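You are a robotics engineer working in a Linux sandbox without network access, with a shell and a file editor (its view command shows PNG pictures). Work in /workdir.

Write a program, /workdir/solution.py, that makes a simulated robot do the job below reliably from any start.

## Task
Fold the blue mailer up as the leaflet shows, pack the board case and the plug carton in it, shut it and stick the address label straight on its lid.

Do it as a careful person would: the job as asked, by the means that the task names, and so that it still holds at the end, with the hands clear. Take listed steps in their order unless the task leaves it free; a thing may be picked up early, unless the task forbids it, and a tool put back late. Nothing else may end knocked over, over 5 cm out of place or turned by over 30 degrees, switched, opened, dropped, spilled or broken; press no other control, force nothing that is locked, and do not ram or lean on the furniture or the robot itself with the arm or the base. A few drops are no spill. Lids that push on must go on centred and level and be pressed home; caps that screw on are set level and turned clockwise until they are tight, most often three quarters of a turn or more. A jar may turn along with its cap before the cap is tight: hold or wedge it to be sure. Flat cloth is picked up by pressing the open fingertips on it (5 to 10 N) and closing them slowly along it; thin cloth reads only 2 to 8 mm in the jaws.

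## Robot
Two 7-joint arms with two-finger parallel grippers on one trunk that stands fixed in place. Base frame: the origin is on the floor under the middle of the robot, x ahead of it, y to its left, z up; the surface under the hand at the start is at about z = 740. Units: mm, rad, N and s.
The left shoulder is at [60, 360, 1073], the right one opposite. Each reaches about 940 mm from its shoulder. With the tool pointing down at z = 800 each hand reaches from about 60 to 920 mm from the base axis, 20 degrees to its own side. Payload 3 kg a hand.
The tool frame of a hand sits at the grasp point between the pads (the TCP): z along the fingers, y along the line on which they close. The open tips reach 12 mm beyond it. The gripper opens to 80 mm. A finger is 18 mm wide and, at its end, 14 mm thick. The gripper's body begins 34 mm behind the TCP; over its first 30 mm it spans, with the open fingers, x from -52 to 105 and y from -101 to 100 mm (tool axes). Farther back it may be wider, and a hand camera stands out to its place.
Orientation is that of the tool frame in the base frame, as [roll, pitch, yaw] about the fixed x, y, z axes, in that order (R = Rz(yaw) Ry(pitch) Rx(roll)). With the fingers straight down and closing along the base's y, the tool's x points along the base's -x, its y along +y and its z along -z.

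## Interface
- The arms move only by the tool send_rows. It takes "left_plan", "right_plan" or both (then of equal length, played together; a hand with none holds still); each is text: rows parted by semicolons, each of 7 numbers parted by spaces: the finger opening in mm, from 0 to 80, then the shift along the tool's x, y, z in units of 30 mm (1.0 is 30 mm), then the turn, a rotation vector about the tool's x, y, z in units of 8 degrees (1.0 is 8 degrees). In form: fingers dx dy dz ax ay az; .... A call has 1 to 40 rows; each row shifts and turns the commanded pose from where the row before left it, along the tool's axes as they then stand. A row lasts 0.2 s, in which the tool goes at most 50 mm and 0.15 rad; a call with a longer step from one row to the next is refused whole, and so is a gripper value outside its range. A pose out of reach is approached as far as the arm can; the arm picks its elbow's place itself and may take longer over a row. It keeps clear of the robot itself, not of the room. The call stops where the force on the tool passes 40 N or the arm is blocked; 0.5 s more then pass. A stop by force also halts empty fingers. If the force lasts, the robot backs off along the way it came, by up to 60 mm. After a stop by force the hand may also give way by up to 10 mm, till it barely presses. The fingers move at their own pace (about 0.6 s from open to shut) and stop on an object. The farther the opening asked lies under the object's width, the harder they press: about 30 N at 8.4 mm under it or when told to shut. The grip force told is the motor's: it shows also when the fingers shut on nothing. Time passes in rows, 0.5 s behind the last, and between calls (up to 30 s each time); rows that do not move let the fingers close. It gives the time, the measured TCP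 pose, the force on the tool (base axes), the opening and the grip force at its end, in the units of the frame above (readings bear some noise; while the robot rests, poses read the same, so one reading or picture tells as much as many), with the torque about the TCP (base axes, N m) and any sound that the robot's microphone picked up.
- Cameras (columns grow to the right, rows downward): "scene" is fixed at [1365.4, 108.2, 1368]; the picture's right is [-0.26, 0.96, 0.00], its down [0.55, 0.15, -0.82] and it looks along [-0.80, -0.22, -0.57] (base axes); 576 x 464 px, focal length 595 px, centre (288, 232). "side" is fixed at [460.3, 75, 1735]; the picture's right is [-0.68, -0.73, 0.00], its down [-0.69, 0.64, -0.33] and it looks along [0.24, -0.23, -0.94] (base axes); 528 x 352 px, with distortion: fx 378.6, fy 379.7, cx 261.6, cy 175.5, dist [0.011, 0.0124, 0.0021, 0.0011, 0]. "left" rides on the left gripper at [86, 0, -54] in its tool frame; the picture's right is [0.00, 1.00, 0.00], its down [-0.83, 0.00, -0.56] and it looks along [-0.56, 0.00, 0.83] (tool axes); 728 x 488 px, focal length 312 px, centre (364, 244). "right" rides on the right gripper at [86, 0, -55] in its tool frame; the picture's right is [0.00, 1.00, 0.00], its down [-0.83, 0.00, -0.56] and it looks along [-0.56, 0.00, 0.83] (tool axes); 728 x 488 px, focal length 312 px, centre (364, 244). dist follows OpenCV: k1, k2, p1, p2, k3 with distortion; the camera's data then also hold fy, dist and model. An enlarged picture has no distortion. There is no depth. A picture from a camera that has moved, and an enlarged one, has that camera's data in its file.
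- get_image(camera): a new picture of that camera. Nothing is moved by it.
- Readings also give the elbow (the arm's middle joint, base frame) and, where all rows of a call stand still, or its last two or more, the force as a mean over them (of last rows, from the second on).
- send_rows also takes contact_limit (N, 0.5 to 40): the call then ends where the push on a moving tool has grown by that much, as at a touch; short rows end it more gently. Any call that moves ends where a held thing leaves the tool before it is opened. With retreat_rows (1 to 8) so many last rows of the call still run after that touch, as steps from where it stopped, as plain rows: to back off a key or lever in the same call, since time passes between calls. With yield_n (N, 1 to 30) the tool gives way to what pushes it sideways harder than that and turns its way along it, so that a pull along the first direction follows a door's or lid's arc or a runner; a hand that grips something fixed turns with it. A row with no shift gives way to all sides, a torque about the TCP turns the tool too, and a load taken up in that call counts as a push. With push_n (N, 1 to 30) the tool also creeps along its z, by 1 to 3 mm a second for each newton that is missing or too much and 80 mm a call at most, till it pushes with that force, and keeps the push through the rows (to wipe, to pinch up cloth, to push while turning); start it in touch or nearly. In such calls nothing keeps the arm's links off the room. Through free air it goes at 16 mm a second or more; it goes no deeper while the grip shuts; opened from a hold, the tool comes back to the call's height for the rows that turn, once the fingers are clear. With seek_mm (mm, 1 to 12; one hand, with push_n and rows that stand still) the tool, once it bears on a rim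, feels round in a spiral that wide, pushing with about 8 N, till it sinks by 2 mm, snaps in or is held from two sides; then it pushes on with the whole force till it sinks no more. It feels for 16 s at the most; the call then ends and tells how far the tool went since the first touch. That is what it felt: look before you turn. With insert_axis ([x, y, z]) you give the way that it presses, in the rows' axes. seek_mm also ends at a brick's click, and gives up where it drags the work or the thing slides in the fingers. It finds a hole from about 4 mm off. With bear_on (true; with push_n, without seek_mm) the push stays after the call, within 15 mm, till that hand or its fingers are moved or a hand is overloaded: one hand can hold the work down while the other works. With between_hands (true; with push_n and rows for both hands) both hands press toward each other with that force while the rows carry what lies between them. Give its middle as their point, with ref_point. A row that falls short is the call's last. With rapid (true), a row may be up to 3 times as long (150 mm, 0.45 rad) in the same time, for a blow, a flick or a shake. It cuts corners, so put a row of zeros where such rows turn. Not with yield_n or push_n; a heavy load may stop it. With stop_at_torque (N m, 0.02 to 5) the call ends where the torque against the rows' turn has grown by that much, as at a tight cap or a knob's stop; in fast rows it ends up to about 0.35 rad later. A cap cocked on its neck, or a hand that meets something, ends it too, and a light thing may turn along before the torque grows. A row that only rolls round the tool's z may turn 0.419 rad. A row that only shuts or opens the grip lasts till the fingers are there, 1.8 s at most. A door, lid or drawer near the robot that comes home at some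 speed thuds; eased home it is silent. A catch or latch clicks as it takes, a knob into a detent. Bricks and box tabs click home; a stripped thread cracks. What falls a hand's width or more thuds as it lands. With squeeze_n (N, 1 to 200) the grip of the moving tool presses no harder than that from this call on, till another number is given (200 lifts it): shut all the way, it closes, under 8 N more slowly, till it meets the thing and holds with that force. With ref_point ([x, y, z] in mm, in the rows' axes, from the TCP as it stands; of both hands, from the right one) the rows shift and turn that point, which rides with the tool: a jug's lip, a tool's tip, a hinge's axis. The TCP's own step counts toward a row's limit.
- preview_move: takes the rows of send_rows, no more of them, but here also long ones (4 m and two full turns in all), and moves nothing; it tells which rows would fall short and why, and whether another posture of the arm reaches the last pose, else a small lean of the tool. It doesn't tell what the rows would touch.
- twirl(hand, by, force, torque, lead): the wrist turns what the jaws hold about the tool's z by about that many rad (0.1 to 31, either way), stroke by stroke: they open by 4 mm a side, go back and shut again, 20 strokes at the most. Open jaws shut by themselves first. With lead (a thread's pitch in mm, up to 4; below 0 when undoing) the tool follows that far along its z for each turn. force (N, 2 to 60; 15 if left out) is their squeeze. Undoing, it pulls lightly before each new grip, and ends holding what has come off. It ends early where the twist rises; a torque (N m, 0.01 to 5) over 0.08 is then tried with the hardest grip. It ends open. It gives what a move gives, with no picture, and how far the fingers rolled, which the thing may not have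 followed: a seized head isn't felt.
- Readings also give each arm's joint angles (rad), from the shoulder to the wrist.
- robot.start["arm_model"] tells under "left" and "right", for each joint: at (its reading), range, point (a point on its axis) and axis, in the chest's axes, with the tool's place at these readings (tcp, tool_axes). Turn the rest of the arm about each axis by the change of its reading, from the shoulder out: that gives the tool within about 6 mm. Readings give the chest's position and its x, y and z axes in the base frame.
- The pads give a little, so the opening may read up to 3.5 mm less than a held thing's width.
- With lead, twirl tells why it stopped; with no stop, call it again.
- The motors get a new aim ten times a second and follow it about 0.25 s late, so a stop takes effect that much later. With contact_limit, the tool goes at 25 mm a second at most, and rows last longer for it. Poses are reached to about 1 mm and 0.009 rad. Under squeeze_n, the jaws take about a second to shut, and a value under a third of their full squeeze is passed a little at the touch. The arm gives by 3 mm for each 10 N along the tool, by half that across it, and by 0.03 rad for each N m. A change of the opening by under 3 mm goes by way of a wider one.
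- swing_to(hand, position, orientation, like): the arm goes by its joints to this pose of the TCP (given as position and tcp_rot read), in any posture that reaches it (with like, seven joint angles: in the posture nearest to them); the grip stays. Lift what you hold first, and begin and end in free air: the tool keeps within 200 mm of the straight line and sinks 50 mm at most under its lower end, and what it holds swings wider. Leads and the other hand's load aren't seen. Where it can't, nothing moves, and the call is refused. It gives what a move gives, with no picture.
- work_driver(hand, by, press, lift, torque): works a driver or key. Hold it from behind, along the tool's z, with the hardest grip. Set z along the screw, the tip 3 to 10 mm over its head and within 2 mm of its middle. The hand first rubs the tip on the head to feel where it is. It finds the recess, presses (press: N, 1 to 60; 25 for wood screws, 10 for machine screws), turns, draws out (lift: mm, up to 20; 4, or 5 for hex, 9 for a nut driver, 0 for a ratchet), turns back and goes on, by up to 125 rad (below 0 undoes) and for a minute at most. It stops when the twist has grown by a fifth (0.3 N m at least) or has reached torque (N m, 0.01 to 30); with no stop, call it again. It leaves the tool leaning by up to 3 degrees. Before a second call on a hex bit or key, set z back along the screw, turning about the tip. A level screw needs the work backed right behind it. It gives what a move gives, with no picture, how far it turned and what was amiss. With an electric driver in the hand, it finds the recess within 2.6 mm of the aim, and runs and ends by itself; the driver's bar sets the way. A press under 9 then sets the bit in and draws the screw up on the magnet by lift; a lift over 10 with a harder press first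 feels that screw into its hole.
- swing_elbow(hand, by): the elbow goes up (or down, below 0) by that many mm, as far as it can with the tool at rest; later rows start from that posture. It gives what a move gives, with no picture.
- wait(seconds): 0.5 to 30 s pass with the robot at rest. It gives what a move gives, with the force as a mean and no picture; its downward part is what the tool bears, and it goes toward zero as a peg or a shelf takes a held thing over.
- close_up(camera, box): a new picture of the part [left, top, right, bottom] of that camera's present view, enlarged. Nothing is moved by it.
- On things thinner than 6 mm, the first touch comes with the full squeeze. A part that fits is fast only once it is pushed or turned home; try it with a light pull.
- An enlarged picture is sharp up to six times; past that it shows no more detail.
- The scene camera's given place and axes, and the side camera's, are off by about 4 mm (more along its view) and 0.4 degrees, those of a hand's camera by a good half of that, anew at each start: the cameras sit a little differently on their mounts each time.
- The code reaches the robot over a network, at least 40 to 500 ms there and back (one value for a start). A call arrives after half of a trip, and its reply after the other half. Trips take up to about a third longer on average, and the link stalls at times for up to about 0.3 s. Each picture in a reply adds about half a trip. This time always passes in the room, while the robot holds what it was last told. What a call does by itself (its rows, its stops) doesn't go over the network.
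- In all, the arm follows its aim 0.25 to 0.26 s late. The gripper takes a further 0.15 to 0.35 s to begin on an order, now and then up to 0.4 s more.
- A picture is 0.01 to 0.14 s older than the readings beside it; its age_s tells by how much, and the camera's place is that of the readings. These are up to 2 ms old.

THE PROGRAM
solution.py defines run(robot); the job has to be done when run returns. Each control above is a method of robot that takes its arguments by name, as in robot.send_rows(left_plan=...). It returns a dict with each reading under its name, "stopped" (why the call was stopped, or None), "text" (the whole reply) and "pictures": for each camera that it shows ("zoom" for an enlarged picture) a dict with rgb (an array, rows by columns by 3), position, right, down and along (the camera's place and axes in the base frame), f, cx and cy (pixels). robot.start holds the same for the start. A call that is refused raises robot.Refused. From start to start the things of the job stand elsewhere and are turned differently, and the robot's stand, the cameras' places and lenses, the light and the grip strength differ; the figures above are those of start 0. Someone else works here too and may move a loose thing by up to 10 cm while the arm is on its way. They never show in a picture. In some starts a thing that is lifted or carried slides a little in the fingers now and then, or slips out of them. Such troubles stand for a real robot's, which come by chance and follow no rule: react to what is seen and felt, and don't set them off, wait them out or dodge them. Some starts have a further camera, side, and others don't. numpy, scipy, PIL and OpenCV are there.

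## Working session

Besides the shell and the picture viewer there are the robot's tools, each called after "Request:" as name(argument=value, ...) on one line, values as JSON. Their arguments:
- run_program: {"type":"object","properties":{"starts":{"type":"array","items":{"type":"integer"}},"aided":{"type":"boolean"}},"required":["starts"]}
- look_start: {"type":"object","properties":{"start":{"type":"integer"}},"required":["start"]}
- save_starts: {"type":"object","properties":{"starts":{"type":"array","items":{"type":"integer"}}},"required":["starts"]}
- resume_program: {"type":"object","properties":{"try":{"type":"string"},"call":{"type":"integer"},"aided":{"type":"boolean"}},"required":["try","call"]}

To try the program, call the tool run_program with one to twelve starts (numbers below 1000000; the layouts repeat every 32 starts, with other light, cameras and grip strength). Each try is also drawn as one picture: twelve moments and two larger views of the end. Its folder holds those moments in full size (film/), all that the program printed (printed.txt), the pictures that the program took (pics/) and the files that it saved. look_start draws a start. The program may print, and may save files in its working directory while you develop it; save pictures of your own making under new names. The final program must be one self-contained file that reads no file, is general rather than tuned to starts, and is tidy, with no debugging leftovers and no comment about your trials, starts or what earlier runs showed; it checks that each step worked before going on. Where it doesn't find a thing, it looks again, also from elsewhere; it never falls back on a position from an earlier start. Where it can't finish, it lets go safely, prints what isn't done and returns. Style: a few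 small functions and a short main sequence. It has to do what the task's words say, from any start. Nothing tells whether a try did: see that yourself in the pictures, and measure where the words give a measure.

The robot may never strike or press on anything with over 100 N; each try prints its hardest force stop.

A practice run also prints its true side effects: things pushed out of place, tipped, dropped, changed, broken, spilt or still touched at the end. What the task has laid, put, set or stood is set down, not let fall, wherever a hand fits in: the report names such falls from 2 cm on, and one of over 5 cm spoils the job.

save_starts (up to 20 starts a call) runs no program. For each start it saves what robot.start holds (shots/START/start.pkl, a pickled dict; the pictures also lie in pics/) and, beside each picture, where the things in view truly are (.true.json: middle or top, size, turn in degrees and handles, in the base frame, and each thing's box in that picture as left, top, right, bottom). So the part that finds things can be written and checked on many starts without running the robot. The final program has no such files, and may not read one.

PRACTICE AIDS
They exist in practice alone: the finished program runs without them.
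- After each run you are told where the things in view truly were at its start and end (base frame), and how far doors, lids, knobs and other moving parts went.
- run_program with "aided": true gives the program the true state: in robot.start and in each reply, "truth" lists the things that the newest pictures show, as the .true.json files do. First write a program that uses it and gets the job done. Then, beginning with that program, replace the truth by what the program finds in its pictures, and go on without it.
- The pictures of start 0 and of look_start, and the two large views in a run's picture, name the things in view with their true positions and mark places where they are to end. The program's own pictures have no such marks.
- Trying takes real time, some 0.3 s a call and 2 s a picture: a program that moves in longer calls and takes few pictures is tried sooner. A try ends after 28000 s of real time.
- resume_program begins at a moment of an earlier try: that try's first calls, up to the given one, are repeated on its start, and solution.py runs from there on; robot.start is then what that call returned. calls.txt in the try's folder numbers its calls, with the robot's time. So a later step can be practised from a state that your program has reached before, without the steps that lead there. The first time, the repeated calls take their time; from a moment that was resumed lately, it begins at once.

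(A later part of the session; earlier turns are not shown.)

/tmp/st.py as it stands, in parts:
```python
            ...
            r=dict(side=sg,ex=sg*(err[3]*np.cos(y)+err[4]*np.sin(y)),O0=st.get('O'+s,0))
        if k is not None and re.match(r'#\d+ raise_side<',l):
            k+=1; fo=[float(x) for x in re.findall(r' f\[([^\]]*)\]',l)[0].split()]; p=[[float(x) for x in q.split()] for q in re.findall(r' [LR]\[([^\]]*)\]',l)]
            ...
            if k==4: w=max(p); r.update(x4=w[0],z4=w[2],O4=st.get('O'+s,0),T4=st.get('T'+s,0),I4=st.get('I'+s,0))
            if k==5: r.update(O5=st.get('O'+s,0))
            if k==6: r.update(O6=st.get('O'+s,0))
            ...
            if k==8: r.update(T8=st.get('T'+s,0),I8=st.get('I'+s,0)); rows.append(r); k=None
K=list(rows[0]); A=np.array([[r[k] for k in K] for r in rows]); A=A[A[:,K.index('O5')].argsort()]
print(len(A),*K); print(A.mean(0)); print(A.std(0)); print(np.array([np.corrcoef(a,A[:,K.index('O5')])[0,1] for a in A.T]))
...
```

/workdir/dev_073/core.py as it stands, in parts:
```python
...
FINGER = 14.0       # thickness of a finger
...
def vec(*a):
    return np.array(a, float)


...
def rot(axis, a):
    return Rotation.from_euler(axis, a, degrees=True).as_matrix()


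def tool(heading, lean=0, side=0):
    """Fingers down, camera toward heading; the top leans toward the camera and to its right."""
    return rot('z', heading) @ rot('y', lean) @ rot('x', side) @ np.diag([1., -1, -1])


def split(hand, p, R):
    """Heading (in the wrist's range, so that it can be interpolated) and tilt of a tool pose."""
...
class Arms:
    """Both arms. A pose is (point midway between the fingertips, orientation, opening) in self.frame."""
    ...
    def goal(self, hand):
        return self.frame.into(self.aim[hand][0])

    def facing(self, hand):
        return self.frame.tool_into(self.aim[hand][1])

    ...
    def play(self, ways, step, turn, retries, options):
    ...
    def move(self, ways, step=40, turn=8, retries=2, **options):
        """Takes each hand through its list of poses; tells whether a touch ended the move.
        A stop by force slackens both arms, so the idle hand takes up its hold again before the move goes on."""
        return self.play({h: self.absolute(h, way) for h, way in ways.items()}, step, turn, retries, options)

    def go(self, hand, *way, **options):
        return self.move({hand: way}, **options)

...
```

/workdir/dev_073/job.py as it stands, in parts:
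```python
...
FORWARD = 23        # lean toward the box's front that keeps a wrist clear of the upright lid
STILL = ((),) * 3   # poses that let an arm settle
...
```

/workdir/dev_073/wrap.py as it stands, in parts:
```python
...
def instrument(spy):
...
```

```bash
cd /workdir && cat > dev/x3.py <<'E'

VAR={}
def raise_side(arms, holder, worker):
    def corner(x, z, side, less=13, g=0):
        R = tool(90, FORWARD - less, side)
        return vec(x, 6, z) + (FINGER + g / 2) * R[:, 1], R, g
    v=VAR['seq'].pop(0) if len(VAR['seq'])>1 else VAR['seq'][0]
    log('VARIANT',v)
    t,x3,x4,w,n={'old':(9,204,195,((184,46),(171,60),(158,70)),(136,80)),
               'bad':(7,208,197,((186,46),(173,61),(159,71)),(136,80)),
               'mid':(10,202,191,((182,42),(169,56),(156,66)),(135,78)),
               'low':(10,202,191,((179,32),(168,48),(154,64)),(135,78))}[v]
    p, R = arms.goal(holder), arms.facing(holder)
    pivot, tip = vec(-110, 0, 0), rot('y', -t)
    arms.move({holder: [(pivot + tip @ (arms.tip(holder) - pivot), tip @ R)]}, turn=3)
    arms.move({worker: [corner(222, 110, 22), corner(220, 28, 22), *STILL]})
    arms.go(worker, corner(x3, 28, 22), *STILL, step=5)
    arms.move({holder: [(p, R)], worker: [corner(x4, 28, 22)]}, step=3, turn=3)
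    arms.go(worker, corner(*w[0], 24), corner(*w[1], 26), corner(*w[2], 26), *STILL, step=6)
    arms.go(worker, corner(*n, 26), corner(115, 85, 25), corner(93, 88, 22), *STILL, step=6)
    arms.go(worker, corner(72, 95, 18, 13, 35), corner(52, 88, 15, 8, 70), *STILL, step=5)
    arms.go(worker, corner(42, 76, 14, 3, 70), corner(38, 66, 12, 0, 70), *STILL, step=5)
class Enough(Exception): pass
def run(robot):
    global STEPS
    spy=Spy(robot); c=vec(*TRUE['blue mailer']['centre'][:2])
    T={(576,-62):'old low',(559,6):'mid',(629,-22):'mid',(609,-22):'mid',(585,-74):'mid',(619,4):'low',(639,-13):'low',(575,-16):'low',(587,36):'bad low',(596,-106):'bad low'}
    k=min(T,key=lambda k:np.linalg.norm(c-k)); VAR['seq']=(T[k] if np.linalg.norm(c-k)<3 else 'low').split()
    STEPS=STEPS[:7]; instrument(spy); play=Arms.play
    def limited(s,*a):
        if s.now['time']>575: raise Enough
        return play(s,*a)
    Arms.play=limited
    with contextlib.suppress(Enough): real_run(spy)
E
./mk dbg x3
```

```text
(no output)
```

Request:
run_program(starts=[382,385,388,389,392,394,395,396,409,411], aided=true)

```text
start 382: the program ran to its end; ended at 522 s after 233 calls; force stops 0; side effects: none; picture: runs/074_start382/film.png
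truly, at the start (base frame, mm): blue mailer middle [576.0, -62.0, 741.0], turned 71.0 degrees; board case middle [801.0, -239.0, 748.0], turned 57.0 degrees; blue mailer inside top [572.0, -61.0, 743.0], turned 71.0 degrees; plug carton middle [841.0, -60.0, 748.0], turned 152.0 degrees; address label middle [401.0, -194.0, 815.0], turned 163.0 degrees; label feeder middle [389.0, -234.0, 777.0], turned 163.0 degrees; leaflet middle [645.0, -433.0, 873.0], turned 180.0 degrees; blue mailer left inner wall middle [514.0, -240.0, 741.0], turned to 0.0 degrees (shut 90.0, open 0.0); blue mailer left wall top middle [525.0, -210.0, 741.0], turned to 0.0 degrees (shut 90.0, open 0.0); blue mailer right inner wall middle [638.0, 115.0, 741.0], turned to -0.0 degrees (shut 90.0, open 0.0); blue mailer left outer wall middle [536.0, -179.0, 741.0], turned to -0.0 degrees (shut 90.0, open 0.0); blue mailer left back ear middle [458.0, -143.0, 741.0], turned to 0.0 degrees (shut 90.0, open 0.0); blue mailer right wall top middle [627.0, 85.0, 741.0], turned to -0.0 degrees (shut 90.0, open 0.0); blue mailer right outer wall middle [617.0, 54.0, 741.0], turned to -0.0 degrees (shut 90.0, open 0.0); blue mailer left front ear middle [618.0, -199.0, 741.0], turned to -0.0 degrees (shut 90.0, open 0.0); blue mailer left lid wing middle [380.0, -104.0, 741.0], turned to 0.0 degrees (shut 90.0, open 0.0)
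truly, at the end (base frame, mm): blue mailer middle [590.0, 9.0, 741.0], turned 90.0 degrees; board case middle [801.0, -239.0, 748.0], turned 57.0 degrees; blue mailer inside top [586.0, 9.0, 743.0], turned 90.0 degrees; plug carton middle [841.0, -60.0, 748.0], turned 152.0 degrees; address label middle [401.0, -194.0, 815.0], turned 163.0 degrees; blue mailer right lid wing middle [536.0, 113.0, 856.0], turned to -1.1 degrees (shut 90.0, open 0.0); blue mailer right wall top middle [590.0, 99.0, 801.0], turned to 88.4 degrees (shut 90.0, open 0.0); blue mailer left wall top middle [590.0, -81.0, 801.0], turned to 88.3 degrees (shut 90.0, open 0.0); blue mailer left lid wing middle [537.0, -95.0, 856.0], turned to -0.0 degrees (shut 90.0, open 0.0); blue mailer right front ear middle [622.0, 99.0, 770.0], turned to 89.7 degrees (shut 90.0, open 0.0); blue mailer left front ear middle [622.0, -81.0, 770.0], turned to 89.5 degrees (shut 90.0, open 0.0); blue mailer right outer wall middle [590.0, 103.0, 771.0], turned to 89.5 degrees (shut 90.0, open 0.0); blue mailer right inner wall middle [590.0, 96.0, 772.0], turned to 90.9 degrees (shut 90.0, open 0.0); blue mailer left outer wall middle [591.0, -84.0, 771.0], turned to 89.5 degrees (shut 90.0, open 0.0); blue mailer left inner wall middle [590.0, -77.0, 772.0], turned to 91.0 degrees (shut 90.0, open 0.0); blue mailer right back ear middle [559.0, 99.0, 769.0], turned to 89.5 degrees (shut 90.0, open 0.0)
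truly, parts that move: blue mailer left inner wall turns from 90 (shut) to 0 (open) degrees: 0 at the start, -0.1 to 110.7 on the way, 91 at the end; blue mailer left wall top turns from 90 (shut) to 0 (open) degrees: 0 at the start, -0.4 to 98.4 on the way, 88.3 at the end; blue mailer right inner wall turns from 90 (shut) to 0 (open) degrees: -0 at the start, -0 to 111.8 on the way, 90.9 at the end; blue mailer left outer wall turns from 90 (shut) to 0 (open) degrees: -0 at the start, -1.1 to 90.4 on the way, 89.5 at the end; blue mailer left back ear turns from 90 (shut) to 0 (open) degrees: 0 at the start, -70.9 to 146.3 on the way, 89.5 at the end; blue mailer right wall top turns from 90 (shut) to 0 (open) degrees: -0 at the start, -0 to 98.5 on the way, 88.4 at the end; blue mailer right outer wall turns from 90 (shut) to 0 (open) degrees: -0 at the start, -0 to 90.4 on the way, 89.5 at the end; blue mailer left front ear turns from 90 (shut) to 0 (open) degrees: -0 at the start, -27.9 to 156.9 on the way, 89.5 at the end
The mailer is packed, shut and labelled.

start 385: the program ran to its end; ended at 468 s after 214 calls; force stops 0; side effects: none; picture: runs/074_start385/film.png
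truly, at the start (base frame, mm): blue mailer middle [559.0, 6.0, 741.0], turned 173.0 degrees; board case middle [825.0, -239.0, 748.0], turned -91.0 degrees; blue mailer inside top [558.0, 2.0, 743.0], turned 173.0 degrees; plug carton middle [716.0, -242.0, 748.0], turned 84.0 degrees; address label middle [366.0, -193.0, 815.0], turned 173.0 degrees; blue mailer front wall middle [570.0, 91.0, 741.0], turned to 0.0 degrees (shut 90.0, open 0.0); leaflet middle [676.0, -426.0, 873.0], turned 180.0 degrees; blue mailer left front ear middle [683.0, 76.0, 741.0], turned to -0.0 degrees (shut 90.0, open 0.0); blue mailer right front ear middle [456.0, 105.0, 741.0], turned to -0.0 degrees (shut 90.0, open 0.0); blue mailer left outer wall middle [681.0, -9.0, 741.0], turned to -0.0 degrees (shut 90.0, open 0.0); blue mailer left wall top middle [713.0, -14.0, 741.0], turned to 0.0 degrees (shut 90.0, open 0.0); blue mailer tuck flap middle [526.0, -243.0, 741.0], turned to -0.0 degrees (shut 90.0, open 0.0); blue mailer right outer wall middle [437.0, 22.0, 741.0], turned to -0.0 degrees (shut 90.0, open 0.0); blue mailer back wall middle [548.0, -79.0, 741.0], turned to -0.0 degrees (shut 90.0, open 0.0); blue mailer left inner wall middle [745.0, -18.0, 741.0], turned to 0.0 degrees (shut 90.0, open 0.0); blue mailer left back ear middle [662.0, -92.0, 741.0], turned to 0.0 degrees (shut 90.0, open 0.0)
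truly, at the end (base frame, mm): blue mailer middle [561.0, 12.0, 741.0], turned 89.0 degrees; board case middle [825.0, -239.0, 748.0], turned -91.0 degrees; blue mailer inside top [557.0, 12.0, 743.0], turned 89.0 degrees; plug carton middle [716.0, -242.0, 748.0], turned 84.0 degrees; address label middle [366.0, -193.0, 815.0], turned 173.0 degrees; blue mailer right lid wing middle [508.0, 117.0, 856.0], turned to -1.1 degrees (shut 90.0, open 0.0); blue mailer right wall top middle [562.0, 102.0, 801.0], turned to 86.5 degrees (shut 90.0, open 0.0); blue mailer left wall top middle [559.0, -78.0, 800.0], turned to 91.8 degrees (shut 90.0, open 0.0); blue mailer left lid wing middle [505.0, -91.0, 856.0], turned to 0.3 degrees (shut 90.0, open 0.0); blue mailer left front ear middle [591.0, -78.0, 770.0], turned to 89.5 degrees (shut 90.0, open 0.0); blue mailer right outer wall middle [562.0, 106.0, 771.0], turned to 89.5 degrees (shut 90.0, open 0.0); blue mailer right inner wall middle [562.0, 99.0, 772.0], turned to 92.8 degrees (shut 90.0, open 0.0); blue mailer left outer wall middle [559.0, -81.0, 771.0], turned to 89.5 degrees (shut 90.0, open 0.0); blue mailer left inner wall middle [559.0, -74.0, 771.0], turned to 87.5 degrees (shut 90.0, open 0.0); blue mailer right back ear middle [531.0, 103.0, 769.0], turned to 89.5 degrees (shut 90.0, open 0.0); blue mailer left back ear middle [528.0, -77.0, 769.0], turned to 89.5 degrees (shut 90.0, open 0.0)
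truly, parts that move: blue mailer front wall turns from 90 (shut) to 0 (open) degrees: 0 at the start, 0 to 145.8 on the way, 90.1 at the end; blue mailer left front ear turns from 90 (shut) to 0 (open) degrees: -0 at the start, -26.5 to 147.3 on the way, 89.5 at the end; blue mailer right front ear turns from 90 (shut) to 0 (open) degrees: -0 at the start, -26.5 to 161.3 on the way, 89.5 at the end; blue mailer left outer wall turns from 90 (shut) to 0 (open) degrees: -0 at the start, -0.2 to 90.4 on the way, 89.5 at the end; blue mailer left wall top turns from 90 (shut) to 0 (open) degrees: 0 at the start, 0 to 98.2 on the way, 91.8 at the end; blue mailer tuck flap turns from 90 (shut) to 0 (open) degrees: -0 at the start, -0 to 1 on the way, 0.7 at the end; blue mailer right outer wall turns from 90 (shut) to 0 (open) degrees: -0 at the start, -0.2 to 90.5 on the way, 89.5 at the end; blue mailer back wall turns from 90 (shut) to 0 (open) degrees: -0 at the start, -0 to 159.9 on the way, 91.2 at the end
The mailer is packed, shut and labelled.

start 388: the program ran to its end; ended at 448 s after 215 calls; force stops 1, the hardest at 40 N; side effects: none; picture: runs/074_start388/film.png
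truly, at the start (base frame, mm): blue mailer middle [629.0, -22.0, 741.0], turned 160.0 degrees; board case middle [793.0, -232.0, 748.0], turned 128.0 degrees; blue mailer inside top [627.0, -26.0, 743.0], turned 160.0 degrees; plug carton middle [810.0, 75.0, 748.0], turned 42.0 degrees; address label middle [353.0, -140.0, 815.0], turned 179.0 degrees; leaflet middle [645.0, -433.0, 873.0], turned 180.0 degrees; blue mailer tuck flap middle [543.0, -258.0, 741.0], turned to -0.0 degrees (shut 90.0, open 0.0); blue mailer right front ear middle [550.0, 97.0, 741.0], turned to -0.0 degrees (shut 90.0, open 0.0); blue mailer lid middle [571.0, -182.0, 741.0], turned to -0.0 degrees (shut 90.0, open 0.0); blue mailer left lid wing middle [668.0, -218.0, 741.0], turned to 0.0 degrees (shut 90.0, open 0.0); blue mailer front wall middle [658.0, 59.0, 741.0], turned to 0.0 degrees (shut 90.0, open 0.0); blue mailer back wall middle [599.0, -103.0, 741.0], turned to -0.0 degrees (shut 90.0, open 0.0); blue mailer right lid wing middle [473.0, -147.0, 741.0], turned to 0.0 degrees (shut 90.0, open 0.0); blue mailer right outer wall middle [513.0, 20.0, 741.0], turned to -0.0 degrees (shut 90.0, open 0.0); blue mailer right wall top middle [482.0, 31.0, 741.0], turned to 0.0 degrees (shut 90.0, open 0.0); blue mailer left back ear middle [708.0, -141.0, 741.0], turned to 0.0 degrees (shut 90.0, open 0.0)
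truly, at the end (base frame, mm): blue mailer middle [545.0, 10.0, 741.0], turned 89.0 degrees; board case middle [793.0, -232.0, 748.0], turned 128.0 degrees; blue mailer inside top [541.0, 10.0, 743.0], turned 89.0 degrees; plug carton middle [810.0, 75.0, 748.0], turned 42.0 degrees; address label middle [353.0, -140.0, 815.0], turned 179.0 degrees; blue mailer right lid wing middle [492.0, 114.0, 856.0], turned to -1.1 degrees (shut 90.0, open 0.0); blue mailer right wall top middle [546.0, 100.0, 800.0], turned to 91.5 degrees (shut 90.0, open 0.0); blue mailer left wall top middle [544.0, -80.0, 801.0], turned to 89.8 degrees (shut 90.0, open 0.0); blue mailer left lid wing middle [490.0, -93.0, 856.0], turned to -0.0 degrees (shut 90.0, open 0.0); blue mailer left front ear middle [575.0, -81.0, 770.0], turned to 89.5 degrees (shut 90.0, open 0.0); blue mailer right outer wall middle [546.0, 103.0, 771.0], turned to 89.5 degrees (shut 90.0, open 0.0); blue mailer right inner wall middle [546.0, 96.0, 771.0], turned to 87.8 degrees (shut 90.0, open 0.0); blue mailer left outer wall middle [544.0, -84.0, 771.0], turned to 89.5 degrees (shut 90.0, open 0.0); blue mailer left inner wall middle [544.0, -76.0, 772.0], turned to 89.5 degrees (shut 90.0, open 0.0); blue mailer right back ear middle [515.0, 100.0, 769.0], turned to 89.5 degrees (shut 90.0, open 0.0); blue mailer left back ear middle [513.0, -80.0, 769.0], turned to 89.5 degrees (shut 90.0, open 0.0)
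truly, parts that move: blue mailer tuck flap turns from 90 (shut) to 0 (open) degrees: -0 at the start, -0 to 1 on the way, 0.7 at the end; blue mailer right front ear turns from 90 (shut) to 0 (open) degrees: -0 at the start, -18.7 to 164.6 on the way, 90 at the end; blue mailer lid turns from 90 (shut) to 0 (open) degrees: -0 at the start, -4.5 to 7.9 on the way, 0.2 at the end; blue mailer left lid wing turns from 90 (shut) to 0 (open) degrees: 0 at the start, 0 to 0 on the way, -0 at the end; blue mailer front wall turns from 90 (shut) to 0 (open) degrees: 0 at the start, 0 to 143 on the way, 89.8 at the end; blue mailer back wall turns from 90 (shut) to 0 (open) degrees: -0 at the start, -0 to 159.7 on the way, 91.2 at the end; blue mailer right lid wing turns from 90 (shut) to 0 (open) degrees: 0 at the start, -1.9 to 0.2 on the way, -1.1 at the end; blue mailer right outer wall turns from 90 (shut) to 0 (open) degrees: -0 at the start, -0.3 to 90.4 on the way, 89.5 at the end
The mailer is packed, shut and labelled.

start 389: the program ran to its end; ended at 531 s after 221 calls; force stops 0; side effects: none; picture: runs/074_start389/film.png
truly, at the start (base frame, mm): blue mailer middle [609.0, -22.0, 741.0], turned -161.0 degrees; board case middle [838.0, -265.0, 748.0], turned -131.0 degrees; blue mailer inside top [610.0, -26.0, 743.0], turned -161.0 degrees; plug carton middle [837.0, -89.0, 748.0], turned -111.0 degrees; address label middle [366.0, -217.0, 815.0], turned 179.0 degrees; blue mailer left front ear middle [690.0, 96.0, 741.0], turned to -0.0 degrees (shut 90.0, open 0.0); blue mailer front wall middle [581.0, 59.0, 741.0], turned to 0.0 degrees (shut 90.0, open 0.0); blue mailer left outer wall middle [725.0, 18.0, 741.0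], turned to -0.0 degrees (shut 90.0, open 0.0); label feeder middle [365.0, -258.0, 777.0], turned 179.0 degrees; blue mailer left wall top middle [756.0, 29.0, 741.0], turned to 0.0 degrees (shut 90.0, open 0.0); blue mailer left inner wall middle [787.0, 40.0, 741.0], turned to 0.0 degrees (shut 90.0, open 0.0); blue mailer right front ear middle [473.0, 20.0, 741.0], turned to -0.0 degrees (shut 90.0, open 0.0); leaflet middle [645.0, -433.0, 873.0], turned 180.0 degrees; blue mailer right lid wing middle [568.0, -218.0, 741.0], turned to 0.0 degrees (shut 90.0, open 0.0); blue mailer right back ear middle [529.0, -140.0, 741.0], turned to 0.0 degrees (shut 90.0, open 0.0); blue mailer left back ear middle [746.0, -64.0, 741.0], turned to 0.0 degrees (shut 90.0, open 0.0)
truly, at the end (base frame, mm): blue mailer middle [556.0, 9.0, 741.0], turned 90.0 degrees; board case middle [838.0, -265.0, 748.0], turned -131.0 degrees; blue mailer inside top [552.0, 9.0, 743.0], turned 90.0 degrees; plug carton middle [837.0, -89.0, 748.0], turned -111.0 degrees; address label middle [366.0, -217.0, 815.0], turned 179.0 degrees; blue mailer right lid wing middle [502.0, 112.0, 856.0], turned to -1.1 degrees (shut 90.0, open 0.0); blue mailer right wall top middle [556.0, 99.0, 800.0], turned to 92.4 degrees (shut 90.0, open 0.0); blue mailer left wall top middle [556.0, -82.0, 801.0], turned to 87.3 degrees (shut 90.0, open 0.0); blue mailer left lid wing middle [502.0, -95.0, 856.0], turned to -0.0 degrees (shut 90.0, open 0.0); blue mailer right front ear middle [588.0, 99.0, 770.0], turned to 89.8 degrees (shut 90.0, open 0.0); blue mailer left front ear middle [588.0, -82.0, 770.0], turned to 89.5 degrees (shut 90.0, open 0.0); blue mailer right outer wall middle [556.0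, 102.0, 771.0], turned to 89.6 degrees (shut 90.0, open 0.0); blue mailer right inner wall middle [556.0, 95.0, 771.0], turned to 86.9 degrees (shut 90.0, open 0.0); blue mailer left outer wall middle [556.0, -85.0, 771.0], turned to 89.5 degrees (shut 90.0, open 0.0); blue mailer left inner wall middle [556.0, -78.0, 772.0], turned to 92.0 degrees (shut 90.0, open 0.0); blue mailer right back ear middle [525.0, 99.0, 769.0], turned to 89.5 degrees (shut 90.0, open 0.0)
truly, parts that move: blue mailer left front ear turns from 90 (shut) to 0 (open) degrees: -0 at the start, -26.6 to 157.3 on the way, 89.5 at the end; blue mailer front wall turns from 90 (shut) to 0 (open) degrees: 0 at the start, 0 to 145.9 on the way, 90.2 at the end; blue mailer left outer wall turns from 90 (shut) to 0 (open) degrees: -0 at the start, -0 to 90.5 on the way, 89.5 at the end; blue mailer left wall top turns from 90 (shut) to 0 (open) degrees: 0 at the start, 0 to 98.4 on the way, 87.3 at the end; blue mailer left inner wall turns from 90 (shut) to 0 (open) degrees: 0 at the start, 0 to 113.2 on the way, 92 at the end; blue mailer right front ear turns from 90 (shut) to 0 (open) degrees: -0 at the start, -26.6 to 163.3 on the way, 89.8 at the end; blue mailer right lid wing turns from 90 (shut) to 0 (open) degrees: 0 at the start, -2 to 0.1 on the way, -1.1 at the end; blue mailer right back ear turns from 90 (shut) to 0 (open) degrees: 0 at the start, -74.3 to 149.1 on the way, 89.5 at the end
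The mailer is packed, shut and labelled.

start 392: the program ran to its end; ended at 475 s after 209 calls; force stops 0; side effects: none; picture: runs/074_start392/film.png
truly, at the start (base frame, mm): blue mailer middle [619.0, 4.0, 741.0], turned -178.0 degrees; board case middle [810.0, -221.0, 748.0], turned -125.0 degrees; blue mailer inside top [619.0, 0.0, 743.0], turned -178.0 degrees; plug carton middle [832.0, -107.0, 748.0], turned -48.0 degrees; address label middle [362.0, -171.0, 815.0], turned -166.0 degrees; blue mailer front wall middle [616.0, 90.0, 741.0], turned to 0.0 degrees (shut 90.0, open 0.0); leaflet middle [645.0, -433.0, 873.0], turned 180.0 degrees; blue mailer right front ear middle [501.0, 85.0, 741.0], turned to -0.0 degrees (shut 90.0, open 0.0); blue mailer left front ear middle [731.0, 93.0, 741.0], turned to -0.0 degrees (shut 90.0, open 0.0); blue mailer right outer wall middle [496.0, 0.0, 741.0], turned to -0.0 degrees (shut 90.0, open 0.0); blue mailer left outer wall middle [742.0, 8.0, 741.0], turned to -0.0 degrees (shut 90.0, open 0.0); blue mailer right wall top middle [463.0, -1.0, 741.0], turned to 0.0 degrees (shut 90.0, open 0.0); blue mailer left wall top middle [775.0, 9.0, 741.0], turned to 0.0 degrees (shut 90.0, open 0.0); blue mailer back wall middle [622.0, -82.0, 741.0], turned to -0.0 degrees (shut 90.0, open 0.0); blue mailer right inner wall middle [431.0, -2.0, 741.0], turned to 0.0 degrees (shut 90.0, open 0.0); blue mailer tuck flap middle [627.0, -247.0, 741.0], turned to -0.0 degrees (shut 90.0, open 0.0)
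truly, at the end (base frame, mm): blue mailer middle [555.0, 8.0, 741.0], turned 90.0 degrees; board case middle [810.0, -221.0, 748.0], turned -125.0 degrees; blue mailer inside top [551.0, 8.0, 743.0], turned 90.0 degrees; plug carton middle [832.0, -107.0, 748.0], turned -48.0 degrees; address label middle [362.0, -171.0, 815.0], turned -166.0 degrees; blue mailer right lid wing middle [500.0, 111.0, 856.0], turned to -1.1 degrees (shut 90.0, open 0.0); blue mailer right wall top middle [554.0, 98.0, 801.0], turned to 88.4 degrees (shut 90.0, open 0.0); blue mailer left wall top middle [555.0, -82.0, 800.0], turned to 92.5 degrees (shut 90.0, open 0.0); blue mailer left lid wing middle [502.0, -96.0, 856.0], turned to -0.0 degrees (shut 90.0, open 0.0); blue mailer right front ear middle [586.0, 98.0, 770.0], turned to 89.8 degrees (shut 90.0, open 0.0); blue mailer left front ear middle [587.0, -82.0, 770.0], turned to 89.5 degrees (shut 90.0, open 0.0); blue mailer right outer wall middle [554.0, 102.0, 771.0], turned to 89.5 degrees (shut 90.0, open 0.0); blue mailer right inner wall middle [554.0, 94.0, 772.0], turned to 90.9 degrees (shut 90.0, open 0.0); blue mailer left outer wall middle [555.0, -85.0, 771.0], turned to 89.5 degrees (shut 90.0, open 0.0); blue mailer left inner wall middle [555.0, -78.0, 771.0], turned to 86.8 degrees (shut 90.0, open 0.0); blue mailer right back ear middle [523.0, 98.0, 769.0], turned to 89.5 degrees (shut 90.0, open 0.0)
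truly, parts that move: blue mailer front wall turns from 90 (shut) to 0 (open) degrees: 0 at the start, 0 to 145.8 on the way, 90.2 at the end; blue mailer right front ear turns from 90 (shut) to 0 (open) degrees: -0 at the start, -26.4 to 163.2 on the way, 89.8 at the end; blue mailer left front ear turns from 90 (shut) to 0 (open) degrees: -0 at the start, -26.4 to 158.6 on the way, 89.5 at the end; blue mailer right outer wall turns from 90 (shut) to 0 (open) degrees: -0 at the start, -0.4 to 90.4 on the way, 89.5 at the end; blue mailer left outer wall turns from 90 (shut) to 0 (open) degrees: -0 at the start, -0.1 to 90.4 on the way, 89.5 at the end; blue mailer right wall top turns from 90 (shut) to 0 (open) degrees: 0 at the start, -0.4 to 98.3 on the way, 88.4 at the end; blue mailer left wall top turns from 90 (shut) to 0 (open) degrees: 0 at the start, 0 to 98.7 on the way, 92.5 at the end; blue mailer back wall turns from 90 (shut) to 0 (open) degrees: -0 at the start, -0 to 160.9 on the way, 91.2 at the end
The mailer is packed, shut and labelled.

start 394: the program ran to its end; ended at 484 s after 227 calls; force stops 0; side effects: none; picture: runs/074_start394/film.png
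truly, at the start (base frame, mm): blue mailer middle [639.0, -13.0, 741.0], turned 174.0 degrees; board case middle [830.0, -219.0, 748.0], turned 111.0 degrees; blue mailer inside top [639.0, -17.0, 743.0], turned 174.0 degrees; plug carton middle [906.0, -125.0, 748.0], turned -159.0 degrees; address label middle [398.0, -223.0, 815.0], turned -178.0 degrees; label feeder middle [400.0, -264.0, 777.0], turned -178.0 degrees; leaflet middle [697.0, -431.0, 873.0], turned -179.0 degrees; blue mailer tuck flap middle [612.0, -262.0, 741.0], turned to -0.0 degrees (shut 90.0, open 0.0); blue mailer front wall middle [649.0, 73.0, 741.0], turned to 0.0 degrees (shut 90.0, open 0.0); blue mailer right front ear middle [535.0, 84.0, 741.0], turned to -0.0 degrees (shut 90.0, open 0.0); blue mailer right lid wing middle [518.0, -171.0, 741.0], turned to 0.0 degrees (shut 90.0, open 0.0); blue mailer lid middle [621.0, -182.0, 741.0], turned to -0.0 degrees (shut 90.0, open 0.0); blue mailer right outer wall middle [517.0, 1.0, 741.0], turned to -0.0 degrees (shut 90.0, open 0.0); blue mailer left front ear middle [763.0, 59.0, 741.0], turned to -0.0 degrees (shut 90.0, open 0.0); blue mailer right wall top middle [485.0, 5.0, 741.0], turned to 0.0 degrees (shut 90.0, open 0.0); blue mailer right inner wall middle [452.0, 8.0, 741.0], turned to 0.0 degrees (shut 90.0, open 0.0)
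truly, at the end (base frame, mm): blue mailer middle [595.0, 13.0, 741.0], turned 89.0 degrees; board case middle [830.0, -219.0, 748.0], turned 111.0 degrees; blue mailer inside top [591.0, 13.0, 743.0], turned 89.0 degrees; plug carton middle [906.0, -125.0, 748.0], turned -159.0 degrees; address label middle [398.0, -223.0, 815.0], turned -178.0 degrees; blue mailer right lid wing middle [543.0, 118.0, 856.0], turned to -1.1 degrees (shut 90.0, open 0.0); blue mailer right wall top middle [597.0, 103.0, 801.0], turned to 87.6 degrees (shut 90.0, open 0.0); blue mailer left wall top middle [592.0, -77.0, 801.0], turned to 85.5 degrees (shut 90.0, open 0.0); blue mailer left lid wing middle [538.0, -89.0, 856.0], turned to -0.0 degrees (shut 90.0, open 0.0); blue mailer right front ear middle [628.0, 102.0, 770.0], turned to 89.5 degrees (shut 90.0, open 0.0); blue mailer right outer wall middle [597.0, 107.0, 771.0], turned to 89.5 degrees (shut 90.0, open 0.0); blue mailer left front ear middle [624.0, -78.0, 770.0], turned to 89.5 degrees (shut 90.0, open 0.0); blue mailer right inner wall middle [597.0, 100.0, 772.0], turned to 91.7 degrees (shut 90.0, open 0.0); blue mailer left outer wall middle [592.0, -80.0, 771.0], turned to 89.5 degrees (shut 90.0, open 0.0); blue mailer left inner wall middle [592.0, -73.0, 772.0], turned to 93.8 degrees (shut 90.0, open 0.0); blue mailer right back ear middle [566.0, 104.0, 769.0], turned to 89.5 degrees (shut 90.0, open 0.0)
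truly, parts that move: blue mailer tuck flap turns from 90 (shut) to 0 (open) degrees: -0 at the start, -0 to 0.9 on the way, 0.6 at the end; blue mailer front wall turns from 90 (shut) to 0 (open) degrees: 0 at the start, 0 to 143.3 on the way, 90.2 at the end; blue mailer right front ear turns from 90 (shut) to 0 (open) degrees: -0 at the start, -19.4 to 165.3 on the way, 89.5 at the end; blue mailer right lid wing turns from 90 (shut) to 0 (open) degrees: 0 at the start, -1.9 to 0.2 on the way, -1.1 at the end; blue mailer lid turns from 90 (shut) to 0 (open) degrees: -0 at the start, -5.2 to 7.5 on the way, 0.2 at the end; blue mailer right outer wall turns from 90 (shut) to 0 (open) degrees: -0 at the start, -0.1 to 90.5 on the way, 89.5 at the end; blue mailer left front ear turns from 90 (shut) to 0 (open) degrees: -0 at the start, -19.4 to 152.9 on the way, 89.5 at the end; blue mailer right wall top turns from 90 (shut) to 0 (open) degrees: 0 at the start, -0.4 to 98.8 on the way, 87.6 at the end
The mailer is packed, shut and labelled.

start 395: the program ran to its end; ended at 482 s after 227 calls; force stops 0; side effects: none; picture: runs/074_start395/film.png
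truly, at the start (base frame, mm): blue mailer middle [575.0, -16.0, 741.0], turned -168.0 degrees; board case middle [774.0, -243.0, 748.0], turned -176.0 degrees; blue mailer inside top [576.0, -20.0, 743.0], turned -168.0 degrees; plug carton middle [791.0, -90.0, 748.0], turned -20.0 degrees; address label middle [365.0, -208.0, 815.0], turned -166.0 degrees; label feeder middle [375.0, -248.0, 777.0], turned -166.0 degrees; leaflet middle [645.0, -433.0, 873.0], turned 180.0 degrees; blue mailer right lid wing middle [510.0, -206.0, 741.0], turned to 0.0 degrees (shut 90.0, open 0.0); blue mailer front wall middle [557.0, 67.0, 741.0], turned to 0.0 degrees (shut 90.0, open 0.0); blue mailer left front ear middle [670.0, 90.0, 741.0], turned to -0.0 degrees (shut 90.0, open 0.0); blue mailer tuck flap middle [628.0, -262.0, 741.0], turned to -0.0 degrees (shut 90.0, open 0.0); blue mailer right back ear middle [481.0, -123.0, 741.0], turned to 0.0 degrees (shut 90.0, open 0.0); blue mailer lid middle [611.0, -183.0, 741.0], turned to -0.0 degrees (shut 90.0, open 0.0); blue mailer right front ear middle [445.0, 42.0, 741.0], turned to -0.0 degrees (shut 90.0, open 0.0); blue mailer left outer wall middle [695.0, 9.0, 741.0], turned to -0.0 degrees (shut 90.0, open 0.0); blue mailer left wall top middle [728.0, 16.0, 741.0], turned to 0.0 degrees (shut 90.0, open 0.0)
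truly, at the end (base frame, mm): blue mailer middle [556.0, 9.0, 741.0], turned 90.0 degrees; board case middle [774.0, -243.0, 748.0], turned -176.0 degrees; blue mailer inside top [552.0, 9.0, 743.0], turned 90.0 degrees; plug carton middle [791.0, -90.0, 748.0], turned -20.0 degrees; address label middle [365.0, -208.0, 815.0], turned -166.0 degrees; blue mailer right lid wing middle [502.0, 113.0, 856.0], turned to -1.1 degrees (shut 90.0, open 0.0); blue mailer right wall top middle [556.0, 99.0, 800.0], turned to 91.1 degrees (shut 90.0, open 0.0); blue mailer left wall top middle [555.0, -81.0, 801.0], turned to 87.3 degrees (shut 90.0, open 0.0); blue mailer left lid wing middle [501.0, -94.0, 856.0], turned to -0.0 degrees (shut 90.0, open 0.0); blue mailer right front ear middle [588.0, 99.0, 770.0], turned to 90.0 degrees (shut 90.0, open 0.0); blue mailer left front ear middle [587.0, -81.0, 770.0], turned to 89.5 degrees (shut 90.0, open 0.0); blue mailer right outer wall middle [556.0, 102.0, 771.0], turned to 89.5 degrees (shut 90.0, open 0.0); blue mailer right inner wall middle [556.0, 95.0, 771.0], turned to 88.2 degrees (shut 90.0, open 0.0); blue mailer left outer wall middle [555.0, -85.0, 771.0], turned to 89.5 degrees (shut 90.0, open 0.0); blue mailer left inner wall middle [555.0, -78.0, 772.0], turned to 92.0 degrees (shut 90.0, open 0.0); blue mailer right back ear middle [525.0, 99.0, 769.0], turned to 89.5 degrees (shut 90.0, open 0.0)
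truly, parts that move: blue mailer right lid wing turns from 90 (shut) to 0 (open) degrees: 0 at the start, -4.3 to 0.2 on the way, -1.1 at the end; blue mailer front wall turns from 90 (shut) to 0 (open) degrees: 0 at the start, 0 to 145.2 on the way, 90.1 at the end; blue mailer left front ear turns from 90 (shut) to 0 (open) degrees: -0 at the start, -24.8 to 158 on the way, 89.5 at the end; blue mailer tuck flap turns from 90 (shut) to 0 (open) degrees: -0 at the start, -0 to 0.9 on the way, 0.6 at the end; blue mailer right back ear turns from 90 (shut) to 0 (open) degrees: 0 at the start, -72.3 to 149.1 on the way, 89.5 at the end; blue mailer lid turns from 90 (shut) to 0 (open) degrees: -0 at the start, -5.4 to 7.6 on the way, -0 at the end; blue mailer right front ear turns from 90 (shut) to 0 (open) degrees: -0 at the start, -24.8 to 167.6 on the way, 90 at the end; blue mailer left outer wall turns from 90 (shut) to 0 (open) degrees: -0 at the start, -0 to 90.5 on the way, 89.5 at the end
The mailer is packed, shut and labelled.

start 396: the program ran to its end; ended at 516 s after 219 calls; force stops 0; side effects: none; picture: runs/074_start396/film.png
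truly, at the start (base frame, mm): blue mailer middle [587.0, 36.0, 741.0], turned 177.0 degrees; board case middle [830.0, -250.0, 748.0], turned 115.0 degrees; blue mailer inside top [587.0, 32.0, 743.0], turned 177.0 degrees; plug carton middle [799.0, -114.0, 748.0], turned 27.0 degrees; address label middle [360.0, -204.0, 815.0], turned -179.0 degrees; leaflet middle [645.0, -433.0, 873.0], turned 180.0 degrees; blue mailer front wall middle [591.0, 122.0, 741.0], turned to -0.0 degrees (shut 90.0, open 0.0); blue mailer left front ear middle [706.0, 115.0, 741.0], turned to -0.0 degrees (shut 90.0, open 0.0); blue mailer tuck flap middle [573.0, -215.0, 741.0], turned to -0.0 degrees (shut 90.0, open 0.0); label feeder middle [360.0, -245.0, 777.0], turned -179.0 degrees; blue mailer right front ear middle [477.0, 127.0, 741.0], turned to -0.0 degrees (shut 90.0, open 0.0); blue mailer left outer wall middle [710.0, 30.0, 741.0], turned to -0.0 degrees (shut 90.0, open 0.0); blue mailer lid middle [578.0, -134.0, 741.0], turned to -0.0 degrees (shut 90.0, open 0.0); blue mailer left wall top middle [743.0, 28.0, 741.0], turned to 0.0 degrees (shut 90.0, open 0.0); blue mailer right lid wing middle [474.0, -129.0, 741.0], turned to 0.0 degrees (shut 90.0, open 0.0); blue mailer left inner wall middle [775.0, 26.0, 741.0], turned to 0.0 degrees (shut 90.0, open 0.0)
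truly, at the end (base frame, mm): blue mailer middle [549.0, 4.0, 741.0], turned 90.0 degrees; board case middle [830.0, -250.0, 748.0], turned 115.0 degrees; blue mailer inside top [545.0, 4.0, 743.0], turned 90.0 degrees; plug carton middle [799.0, -114.0, 748.0], turned 27.0 degrees; address label middle [360.0, -204.0, 815.0], turned -179.0 degrees; blue mailer right lid wing middle [494.0, 108.0, 856.0], turned to -1.1 degrees (shut 90.0, open 0.0); blue mailer right wall top middle [549.0, 95.0, 801.0], turned to 88.6 degrees (shut 90.0, open 0.0); blue mailer left wall top middle [549.0, -86.0, 801.0], turned to 87.6 degrees (shut 90.0, open 0.0); blue mailer left lid wing middle [495.0, -99.0, 856.0], turned to -0.0 degrees (shut 90.0, open 0.0); blue mailer right outer wall middle [549.0, 98.0, 771.0], turned to 89.5 degrees (shut 90.0, open 0.0); blue mailer left front ear middle [581.0, -86.0, 770.0], turned to 89.5 degrees (shut 90.0, open 0.0); blue mailer right inner wall middle [549.0, 91.0, 772.0], turned to 90.7 degrees (shut 90.0, open 0.0); blue mailer left outer wall middle [549.0, -89.0, 771.0], turned to 89.5 degrees (shut 90.0, open 0.0); blue mailer left inner wall middle [549.0, -82.0, 772.0], turned to 91.7 degrees (shut 90.0, open 0.0); blue mailer right back ear middle [518.0, 94.0, 769.0], turned to 89.5 degrees (shut 90.0, open 0.0); blue mailer left back ear middle [518.0, -86.0, 769.0], turned to 89.5 degrees (shut 90.0, open 0.0)
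truly, parts that move: blue mailer front wall turns from 90 (shut) to 0 (open) degrees: -0 at the start, -0.3 to 146.1 on the way, 89.6 at the end; blue mailer left front ear turns from 90 (shut) to 0 (open) degrees: -0 at the start, -27.3 to 154.6 on the way, 89.5 at the end; blue mailer tuck flap turns from 90 (shut) to 0 (open) degrees: -0 at the start, -0 to 0.9 on the way, 0.7 at the end; blue mailer right front ear turns from 90 (shut) to 0 (open) degrees: -0 at the start, -27.3 to 164 on the way, 90 at the end; blue mailer left outer wall turns from 90 (shut) to 0 (open) degrees: -0 at the start, -0 to 90.4 on the way, 89.5 at the end; blue mailer lid turns from 90 (shut) to 0 (open) degrees: -0 at the start, -5.4 to 7.4 on the way, -0.1 at the end; blue mailer left wall top turns from 90 (shut) to 0 (open) degrees: 0 at the start, 0 to 98.9 on the way, 87.6 at the end; blue mailer right lid wing turns from 90 (shut) to 0 (open) degrees: 0 at the start, -1.7 to 0.1 on the way, -1.1 at the end
The mailer is packed, shut and labelled.

start 409: the program ran to its end; ended at 457 s after 218 calls; force stops 1, the hardest at 40 N; side effects: none; picture: runs/074_start409/film.png
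truly, at the start (base frame, mm): blue mailer middle [596.0, -106.0, 741.0], turned -165.0 degrees; board case middle [814.0, -328.0, 748.0], turned -78.0 degrees; blue mailer inside top [597.0, -110.0, 743.0], turned -165.0 degrees; plug carton middle [861.0, -68.0, 748.0], turned 111.0 degrees; address label middle [357.0, -246.0, 815.0], turned -176.0 degrees; label feeder middle [360.0, -287.0, 777.0], turned -176.0 degrees; blue mailer right lid wing middle [538.0, -298.0, 741.0], turned to 0.0 degrees (shut 90.0, open 0.0); blue mailer right back ear middle [506.0, -217.0, 741.0], turned to 0.0 degrees (shut 90.0, open 0.0); blue mailer right inner wall middle [414.0, -153.0, 741.0], turned to 0.0 degrees (shut 90.0, open 0.0); blue mailer right wall top middle [445.0, -145.0, 741.0], turned to 0.0 degrees (shut 90.0, open 0.0); blue mailer right outer wall middle [477.0, -137.0, 741.0], turned to -0.0 degrees (shut 90.0, open 0.0); blue mailer lid middle [638.0, -271.0, 741.0], turned to -0.0 degrees (shut 90.0, open 0.0); blue mailer back wall middle [617.0, -190.0, 741.0], turned to -0.0 degrees (shut 90.0, open 0.0); blue mailer left front ear middle [686.0, 4.0, 741.0], turned to -0.0 degrees (shut 90.0, open 0.0); blue mailer tuck flap middle [659.0, -350.0, 741.0], turned to -0.0 degrees (shut 90.0, open 0.0); leaflet middle [645.0, -533.0, 873.0], turned 180.0 degrees
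truly, at the end (base frame, mm): blue mailer middle [549.0, -93.0, 741.0], turned 90.0 degrees; board case middle [814.0, -328.0, 748.0], turned -78.0 degrees; blue mailer inside top [545.0, -93.0, 743.0], turned 90.0 degrees; plug carton middle [861.0, -68.0, 748.0], turned 111.0 degrees; address label middle [357.0, -246.0, 815.0], turned -176.0 degrees; blue mailer right lid wing middle [495.0, 11.0, 856.0], turned to -1.1 degrees (shut 90.0, open 0.0); blue mailer right wall top middle [549.0, -3.0, 801.0], turned to 85.5 degrees (shut 90.0, open 0.0); blue mailer left wall top middle [548.0, -183.0, 801.0], turned to 90.4 degrees (shut 90.0, open 0.0); blue mailer left lid wing middle [495.0, -196.0, 856.0], turned to -0.0 degrees (shut 90.0, open 0.0); blue mailer right front ear middle [580.0, -3.0, 770.0], turned to 89.5 degrees (shut 90.0, open 0.0); blue mailer right outer wall middle [549.0, 1.0, 771.0], turned to 89.5 degrees (shut 90.0, open 0.0); blue mailer left front ear middle [580.0, -183.0, 770.0], turned to 89.5 degrees (shut 90.0, open 0.0); blue mailer right inner wall middle [549.0, -6.0, 772.0], turned to 93.8 degrees (shut 90.0, open 0.0); blue mailer left outer wall middle [548.0, -186.0, 771.0], turned to 89.5 degrees (shut 90.0, open 0.0); blue mailer left inner wall middle [548.0, -179.0, 771.0], turned to 88.9 degrees (shut 90.0, open 0.0); blue mailer right back ear middle [518.0, -3.0, 769.0], turned to 89.5 degrees (shut 90.0, open 0.0)
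truly, parts that move: blue mailer right lid wing turns from 90 (shut) to 0 (open) degrees: 0 at the start, -1.6 to 0.1 on the way, -1.1 at the end; blue mailer right back ear turns from 90 (shut) to 0 (open) degrees: 0 at the start, -70.8 to 151 on the way, 89.5 at the end; blue mailer right inner wall turns from 90 (shut) to 0 (open) degrees: 0 at the start, 0 to 116 on the way, 93.8 at the end; blue mailer right wall top turns from 90 (shut) to 0 (open) degrees: 0 at the start, -0.5 to 98.3 on the way, 85.5 at the end; blue mailer right outer wall turns from 90 (shut) to 0 (open) degrees: -0 at the start, -0.2 to 90.4 on the way, 89.5 at the end; blue mailer lid turns from 90 (shut) to 0 (open) degrees: -0 at the start, -5.6 to 7.5 on the way, 0.3 at the end; blue mailer back wall turns from 90 (shut) to 0 (open) degrees: -0 at the start, -0 to 159.9 on the way, 91.2 at the end; blue mailer left front ear turns from 90 (shut) to 0 (open) degrees: -0 at the start, -23.8 to 152.8 on the way, 89.5 at the end
The mailer is packed, shut and labelled.

start 411: the program ran to its end; ended at 491 s after 240 calls; force stops 0; side effects: none; picture: runs/074_start411/film.png
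truly, at the start (base frame, mm): blue mailer middle [508.0, 351.0, 741.0], turned -118.0 degrees; board case middle [835.0, 338.0, 748.0], turned -101.0 degrees; blue mailer inside top [511.0, 349.0, 743.0], turned -118.0 degrees; plug carton middle [660.0, 599.0, 748.0], turned -92.0 degrees; address label middle [490.0, 87.0, 815.0], turned -112.0 degrees; label feeder middle [528.0, 72.0, 777.0], turned -112.0 degrees; blue mailer front wall middle [432.0, 391.0, 741.0], turned to 0.0 degrees (shut 90.0, open 0.0); blue mailer right front ear middle [379.0, 289.0, 741.0], turned to -0.0 degrees (shut 90.0, open 0.0); leaflet middle [875.0, 130.0, 873.0], turned -133.0 degrees; blue mailer right lid wing middle [610.0, 179.0, 741.0], turned to 0.0 degrees (shut 90.0, open 0.0); blue mailer left front ear middle [487.0, 492.0, 741.0], turned to -0.0 degrees (shut 90.0, open 0.0); blue mailer right outer wall middle [450.0, 242.0, 741.0], turned to -0.0 degrees (shut 90.0, open 0.0); blue mailer right wall top middle [435.0, 213.0, 741.0], turned to 0.0 degrees (shut 90.0, open 0.0); blue mailer right back ear middle [529.0, 210.0, 741.0], turned to 0.0 degrees (shut 90.0, open 0.0); blue mailer left outer wall middle [565.0, 460.0, 741.0], turned to -0.0 degrees (shut 90.0, open 0.0); blue mailer right inner wall middle [420.0, 185.0, 741.0], turned to 0.0 degrees (shut 90.0, open 0.0)
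truly, at the end (base frame, mm): blue mailer middle [486.0, 326.0, 741.0], turned 107.0 degrees; board case middle [835.0, 338.0, 748.0], turned -101.0 degrees; blue mailer inside top [482.0, 324.0, 743.0], turned 107.0 degrees; plug carton middle [660.0, 599.0, 748.0], turned -91.0 degrees; address label middle [490.0, 87.0, 815.0], turned -112.0 degrees; blue mailer right lid wing middle [403.0, 408.0, 856.0], turned to -0.3 degrees (shut 90.0, open 0.0); blue mailer right wall top middle [459.0, 412.0, 801.0], turned to 85.2 degrees (shut 90.0, open 0.0); blue mailer right front ear middle [489.0, 421.0, 770.0], turned to 89.5 degrees (shut 90.0, open 0.0); blue mailer right outer wall middle [458.0, 415.0, 771.0], turned to 89.5 degrees (shut 90.0, open 0.0); blue mailer right inner wall middle [460.0, 408.0, 772.0], turned to 94.1 degrees (shut 90.0, open 0.0); blue mailer right back ear middle [429.0, 402.0, 769.0], turned to 89.5 degrees (shut 90.0, open 0.0); blue mailer tuck flap middle [436.0, 310.0, 936.0], turned to 0.8 degrees (shut 90.0, open 0.0); blue mailer lid middle [434.0, 309.0, 855.0], turned to 0.1 degrees (shut 90.0, open 0.0); blue mailer front wall middle [540.0, 343.0, 771.0], turned to 89.6 degrees (shut 90.0, open 0.0); label feeder middle [528.0, 72.0, 777.0], turned -112.0 degrees; blue mailer back wall middle [432.0, 309.0, 771.0], turned to 91.1 degrees (shut 90.0, open 0.0)
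truly, parts that move: blue mailer front wall turns from 90 (shut) to 0 (open) degrees: 0 at the start, 0 to 144.9 on the way, 89.6 at the end; blue mailer right front ear turns from 90 (shut) to 0 (open) degrees: -0 at the start, -23.8 to 161.9 on the way, 89.5 at the end; blue mailer right lid wing turns from 90 (shut) to 0 (open) degrees: 0 at the start, -0.3 to 0.2 on the way, -0.3 at the end; blue mailer left front ear turns from 90 (shut) to 0 (open) degrees: -0 at the start, -23.8 to 157.6 on the way, 89.5 at the end; blue mailer right outer wall turns from 90 (shut) to 0 (open) degrees: -0 at the start, -0 to 90.4 on the way, 89.5 at the end; blue mailer right wall top turns from 90 (shut) to 0 (open) degrees: 0 at the start, 0 to 98.5 on the way, 85.2 at the end; blue mailer right back ear turns from 90 (shut) to 0 (open) degrees: 0 at the start, -51.1 to 153 on the way, 89.5 at the end; blue mailer left outer wall turns from 90 (shut) to 0 (open) degrees: -0 at the start, -1.4 to 90.4 on the way, 89.6 at the end
The mailer is packed, shut and labelled.
```

```bash
cd /workdir && ./mk; sed -i "s/        if k is not None and re.match(r'#/        if l.startswith('VARIANT'): r['v']=['bad','old','mid','low'].index(l.split()[1])\n        if k is not None and re.match(r'#/; s/A=A\[A\[:,K.index('O5')\].argsort()\]/A=A[(A[:,K.index('O5')]+(100*A[:,K.index('v')] if 'v' in K else 0)).argsort()]/; s/if k==5: r.update(O5=st.get('O'+s,0))/if k==5: r.update(O5=st.get('O'+s,0),T5=st.get('T'+s,0))/" /tmp/st.py; python3 /tmp/st.py 074; awk '/^STEP 4/{p=1} /^STEP 5/{p=0} {if(!p&&/^SEE mailer/)last=$0; if(p&&!d){print last; d=1} if(p&&/raise_side|straddle/)print}' runs/074_start382/log.txt | sed 's/<roll_side//; s/stops so far.*//' | cut -c1-210 | head -10; grep -h "limit at 4"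 runs/074_*/log.txt | cut -c1-100
```

```text
SEE mailer True cpu0 (636,10,-90) err(-0,-1,0.2) q[0.65] front=87 back=85 lid=-1 flap=5 frontE+=96 backE+=87 backE-=-40 || B=85 F=90 T=1 ebl=85 ebr=-40 efl=157 efr=-13 wr=-1
#106 limited<raise_side t268 L[-64.8 58.3 45.1] g2 f[-0.2 0.1 0.8] q[2.6 -1.3 -2.1 1.7 -0.7 0.6 -1.1] Or=2 M[638,12,759]/-90/9 efl=92  
#107 limited<raise_side t271 R[232.1 5.6 22.3] g0 f[-0.1 0.7 -0.4] M[638,13,758]/-90/9  
#108 limited<raise_side t274 R[217.9 5.8 23.2] g0 f[2.2 -0.6 0.2]   
#109 limited<raise_side t276 L[-60.3 57.7 36.8] g2 f[-6.3 0.2 5.7] R[209.7 4.8 23.5] g0 f[3.5 -1.6 0. ] q[2.7 -1.2 -2.2 1.7 -0.7 0.6 -1. ] Il=10 Ol=14 Tl=10 M[637,13,742]/-90/0  
#110 limited<raise_side t279 fl[-5 0 6] R[171.8 4.4 65.4] g0 f[2.6 0.3 1.3] Il=14 Ol=33 Tl=22 M[637,12,741]/-90/0  
#111 limited<raise_side t283 fl[-4 0 6] R[107.2 5.3 82.7] g0 f[0.5 -0.7 0.5] Il=4 Ol=83 Tl=14 ebl=88  
#112 limited<raise_side t286 fl[-3 2 6] R[99.1 3.6 76.4] g70 f[0.5 -0.7 2.5] Il=13 Ol=90 Tl=47 ebl=90  
#113 limited<raise_side t288 fl[-2 2 4] R[86.2 1.8 57.2] g70 f[0.5 -1.1 1. ] Il=10 Tl=84  
#114 limited<straddle t290 fl[-2 1 4] R[88.2 6.9 47.5] g70 f[-0.7 0.1 2.7] Il=14 Tl=98  
#50 limited<raise_front t103 R[-5.1 -31.4 4.4] g70 f[-0.3 -0.1 0.8]  stopped in row 2 (right hand): 
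#41 limited<press t63 fl[1 4 0] R[-2.1 11.1 6.9] g70 f[-1.2 -1.3 5.6] F=39 Or=0 M[598,-109,743]/13/1Traceback (most recent call last):
  File "/tmp/st.py", line 24, in <module>
    K=list(rows[0]); A=np.array([[r[k] for k in K] for r in rows]); A=A[(A[:,K.index('O5')]+(100*A[:,K.index('v')] if 'v' in K else 0)).argsort()]
           ~~~~^^^
IndexError: list index out of range
```

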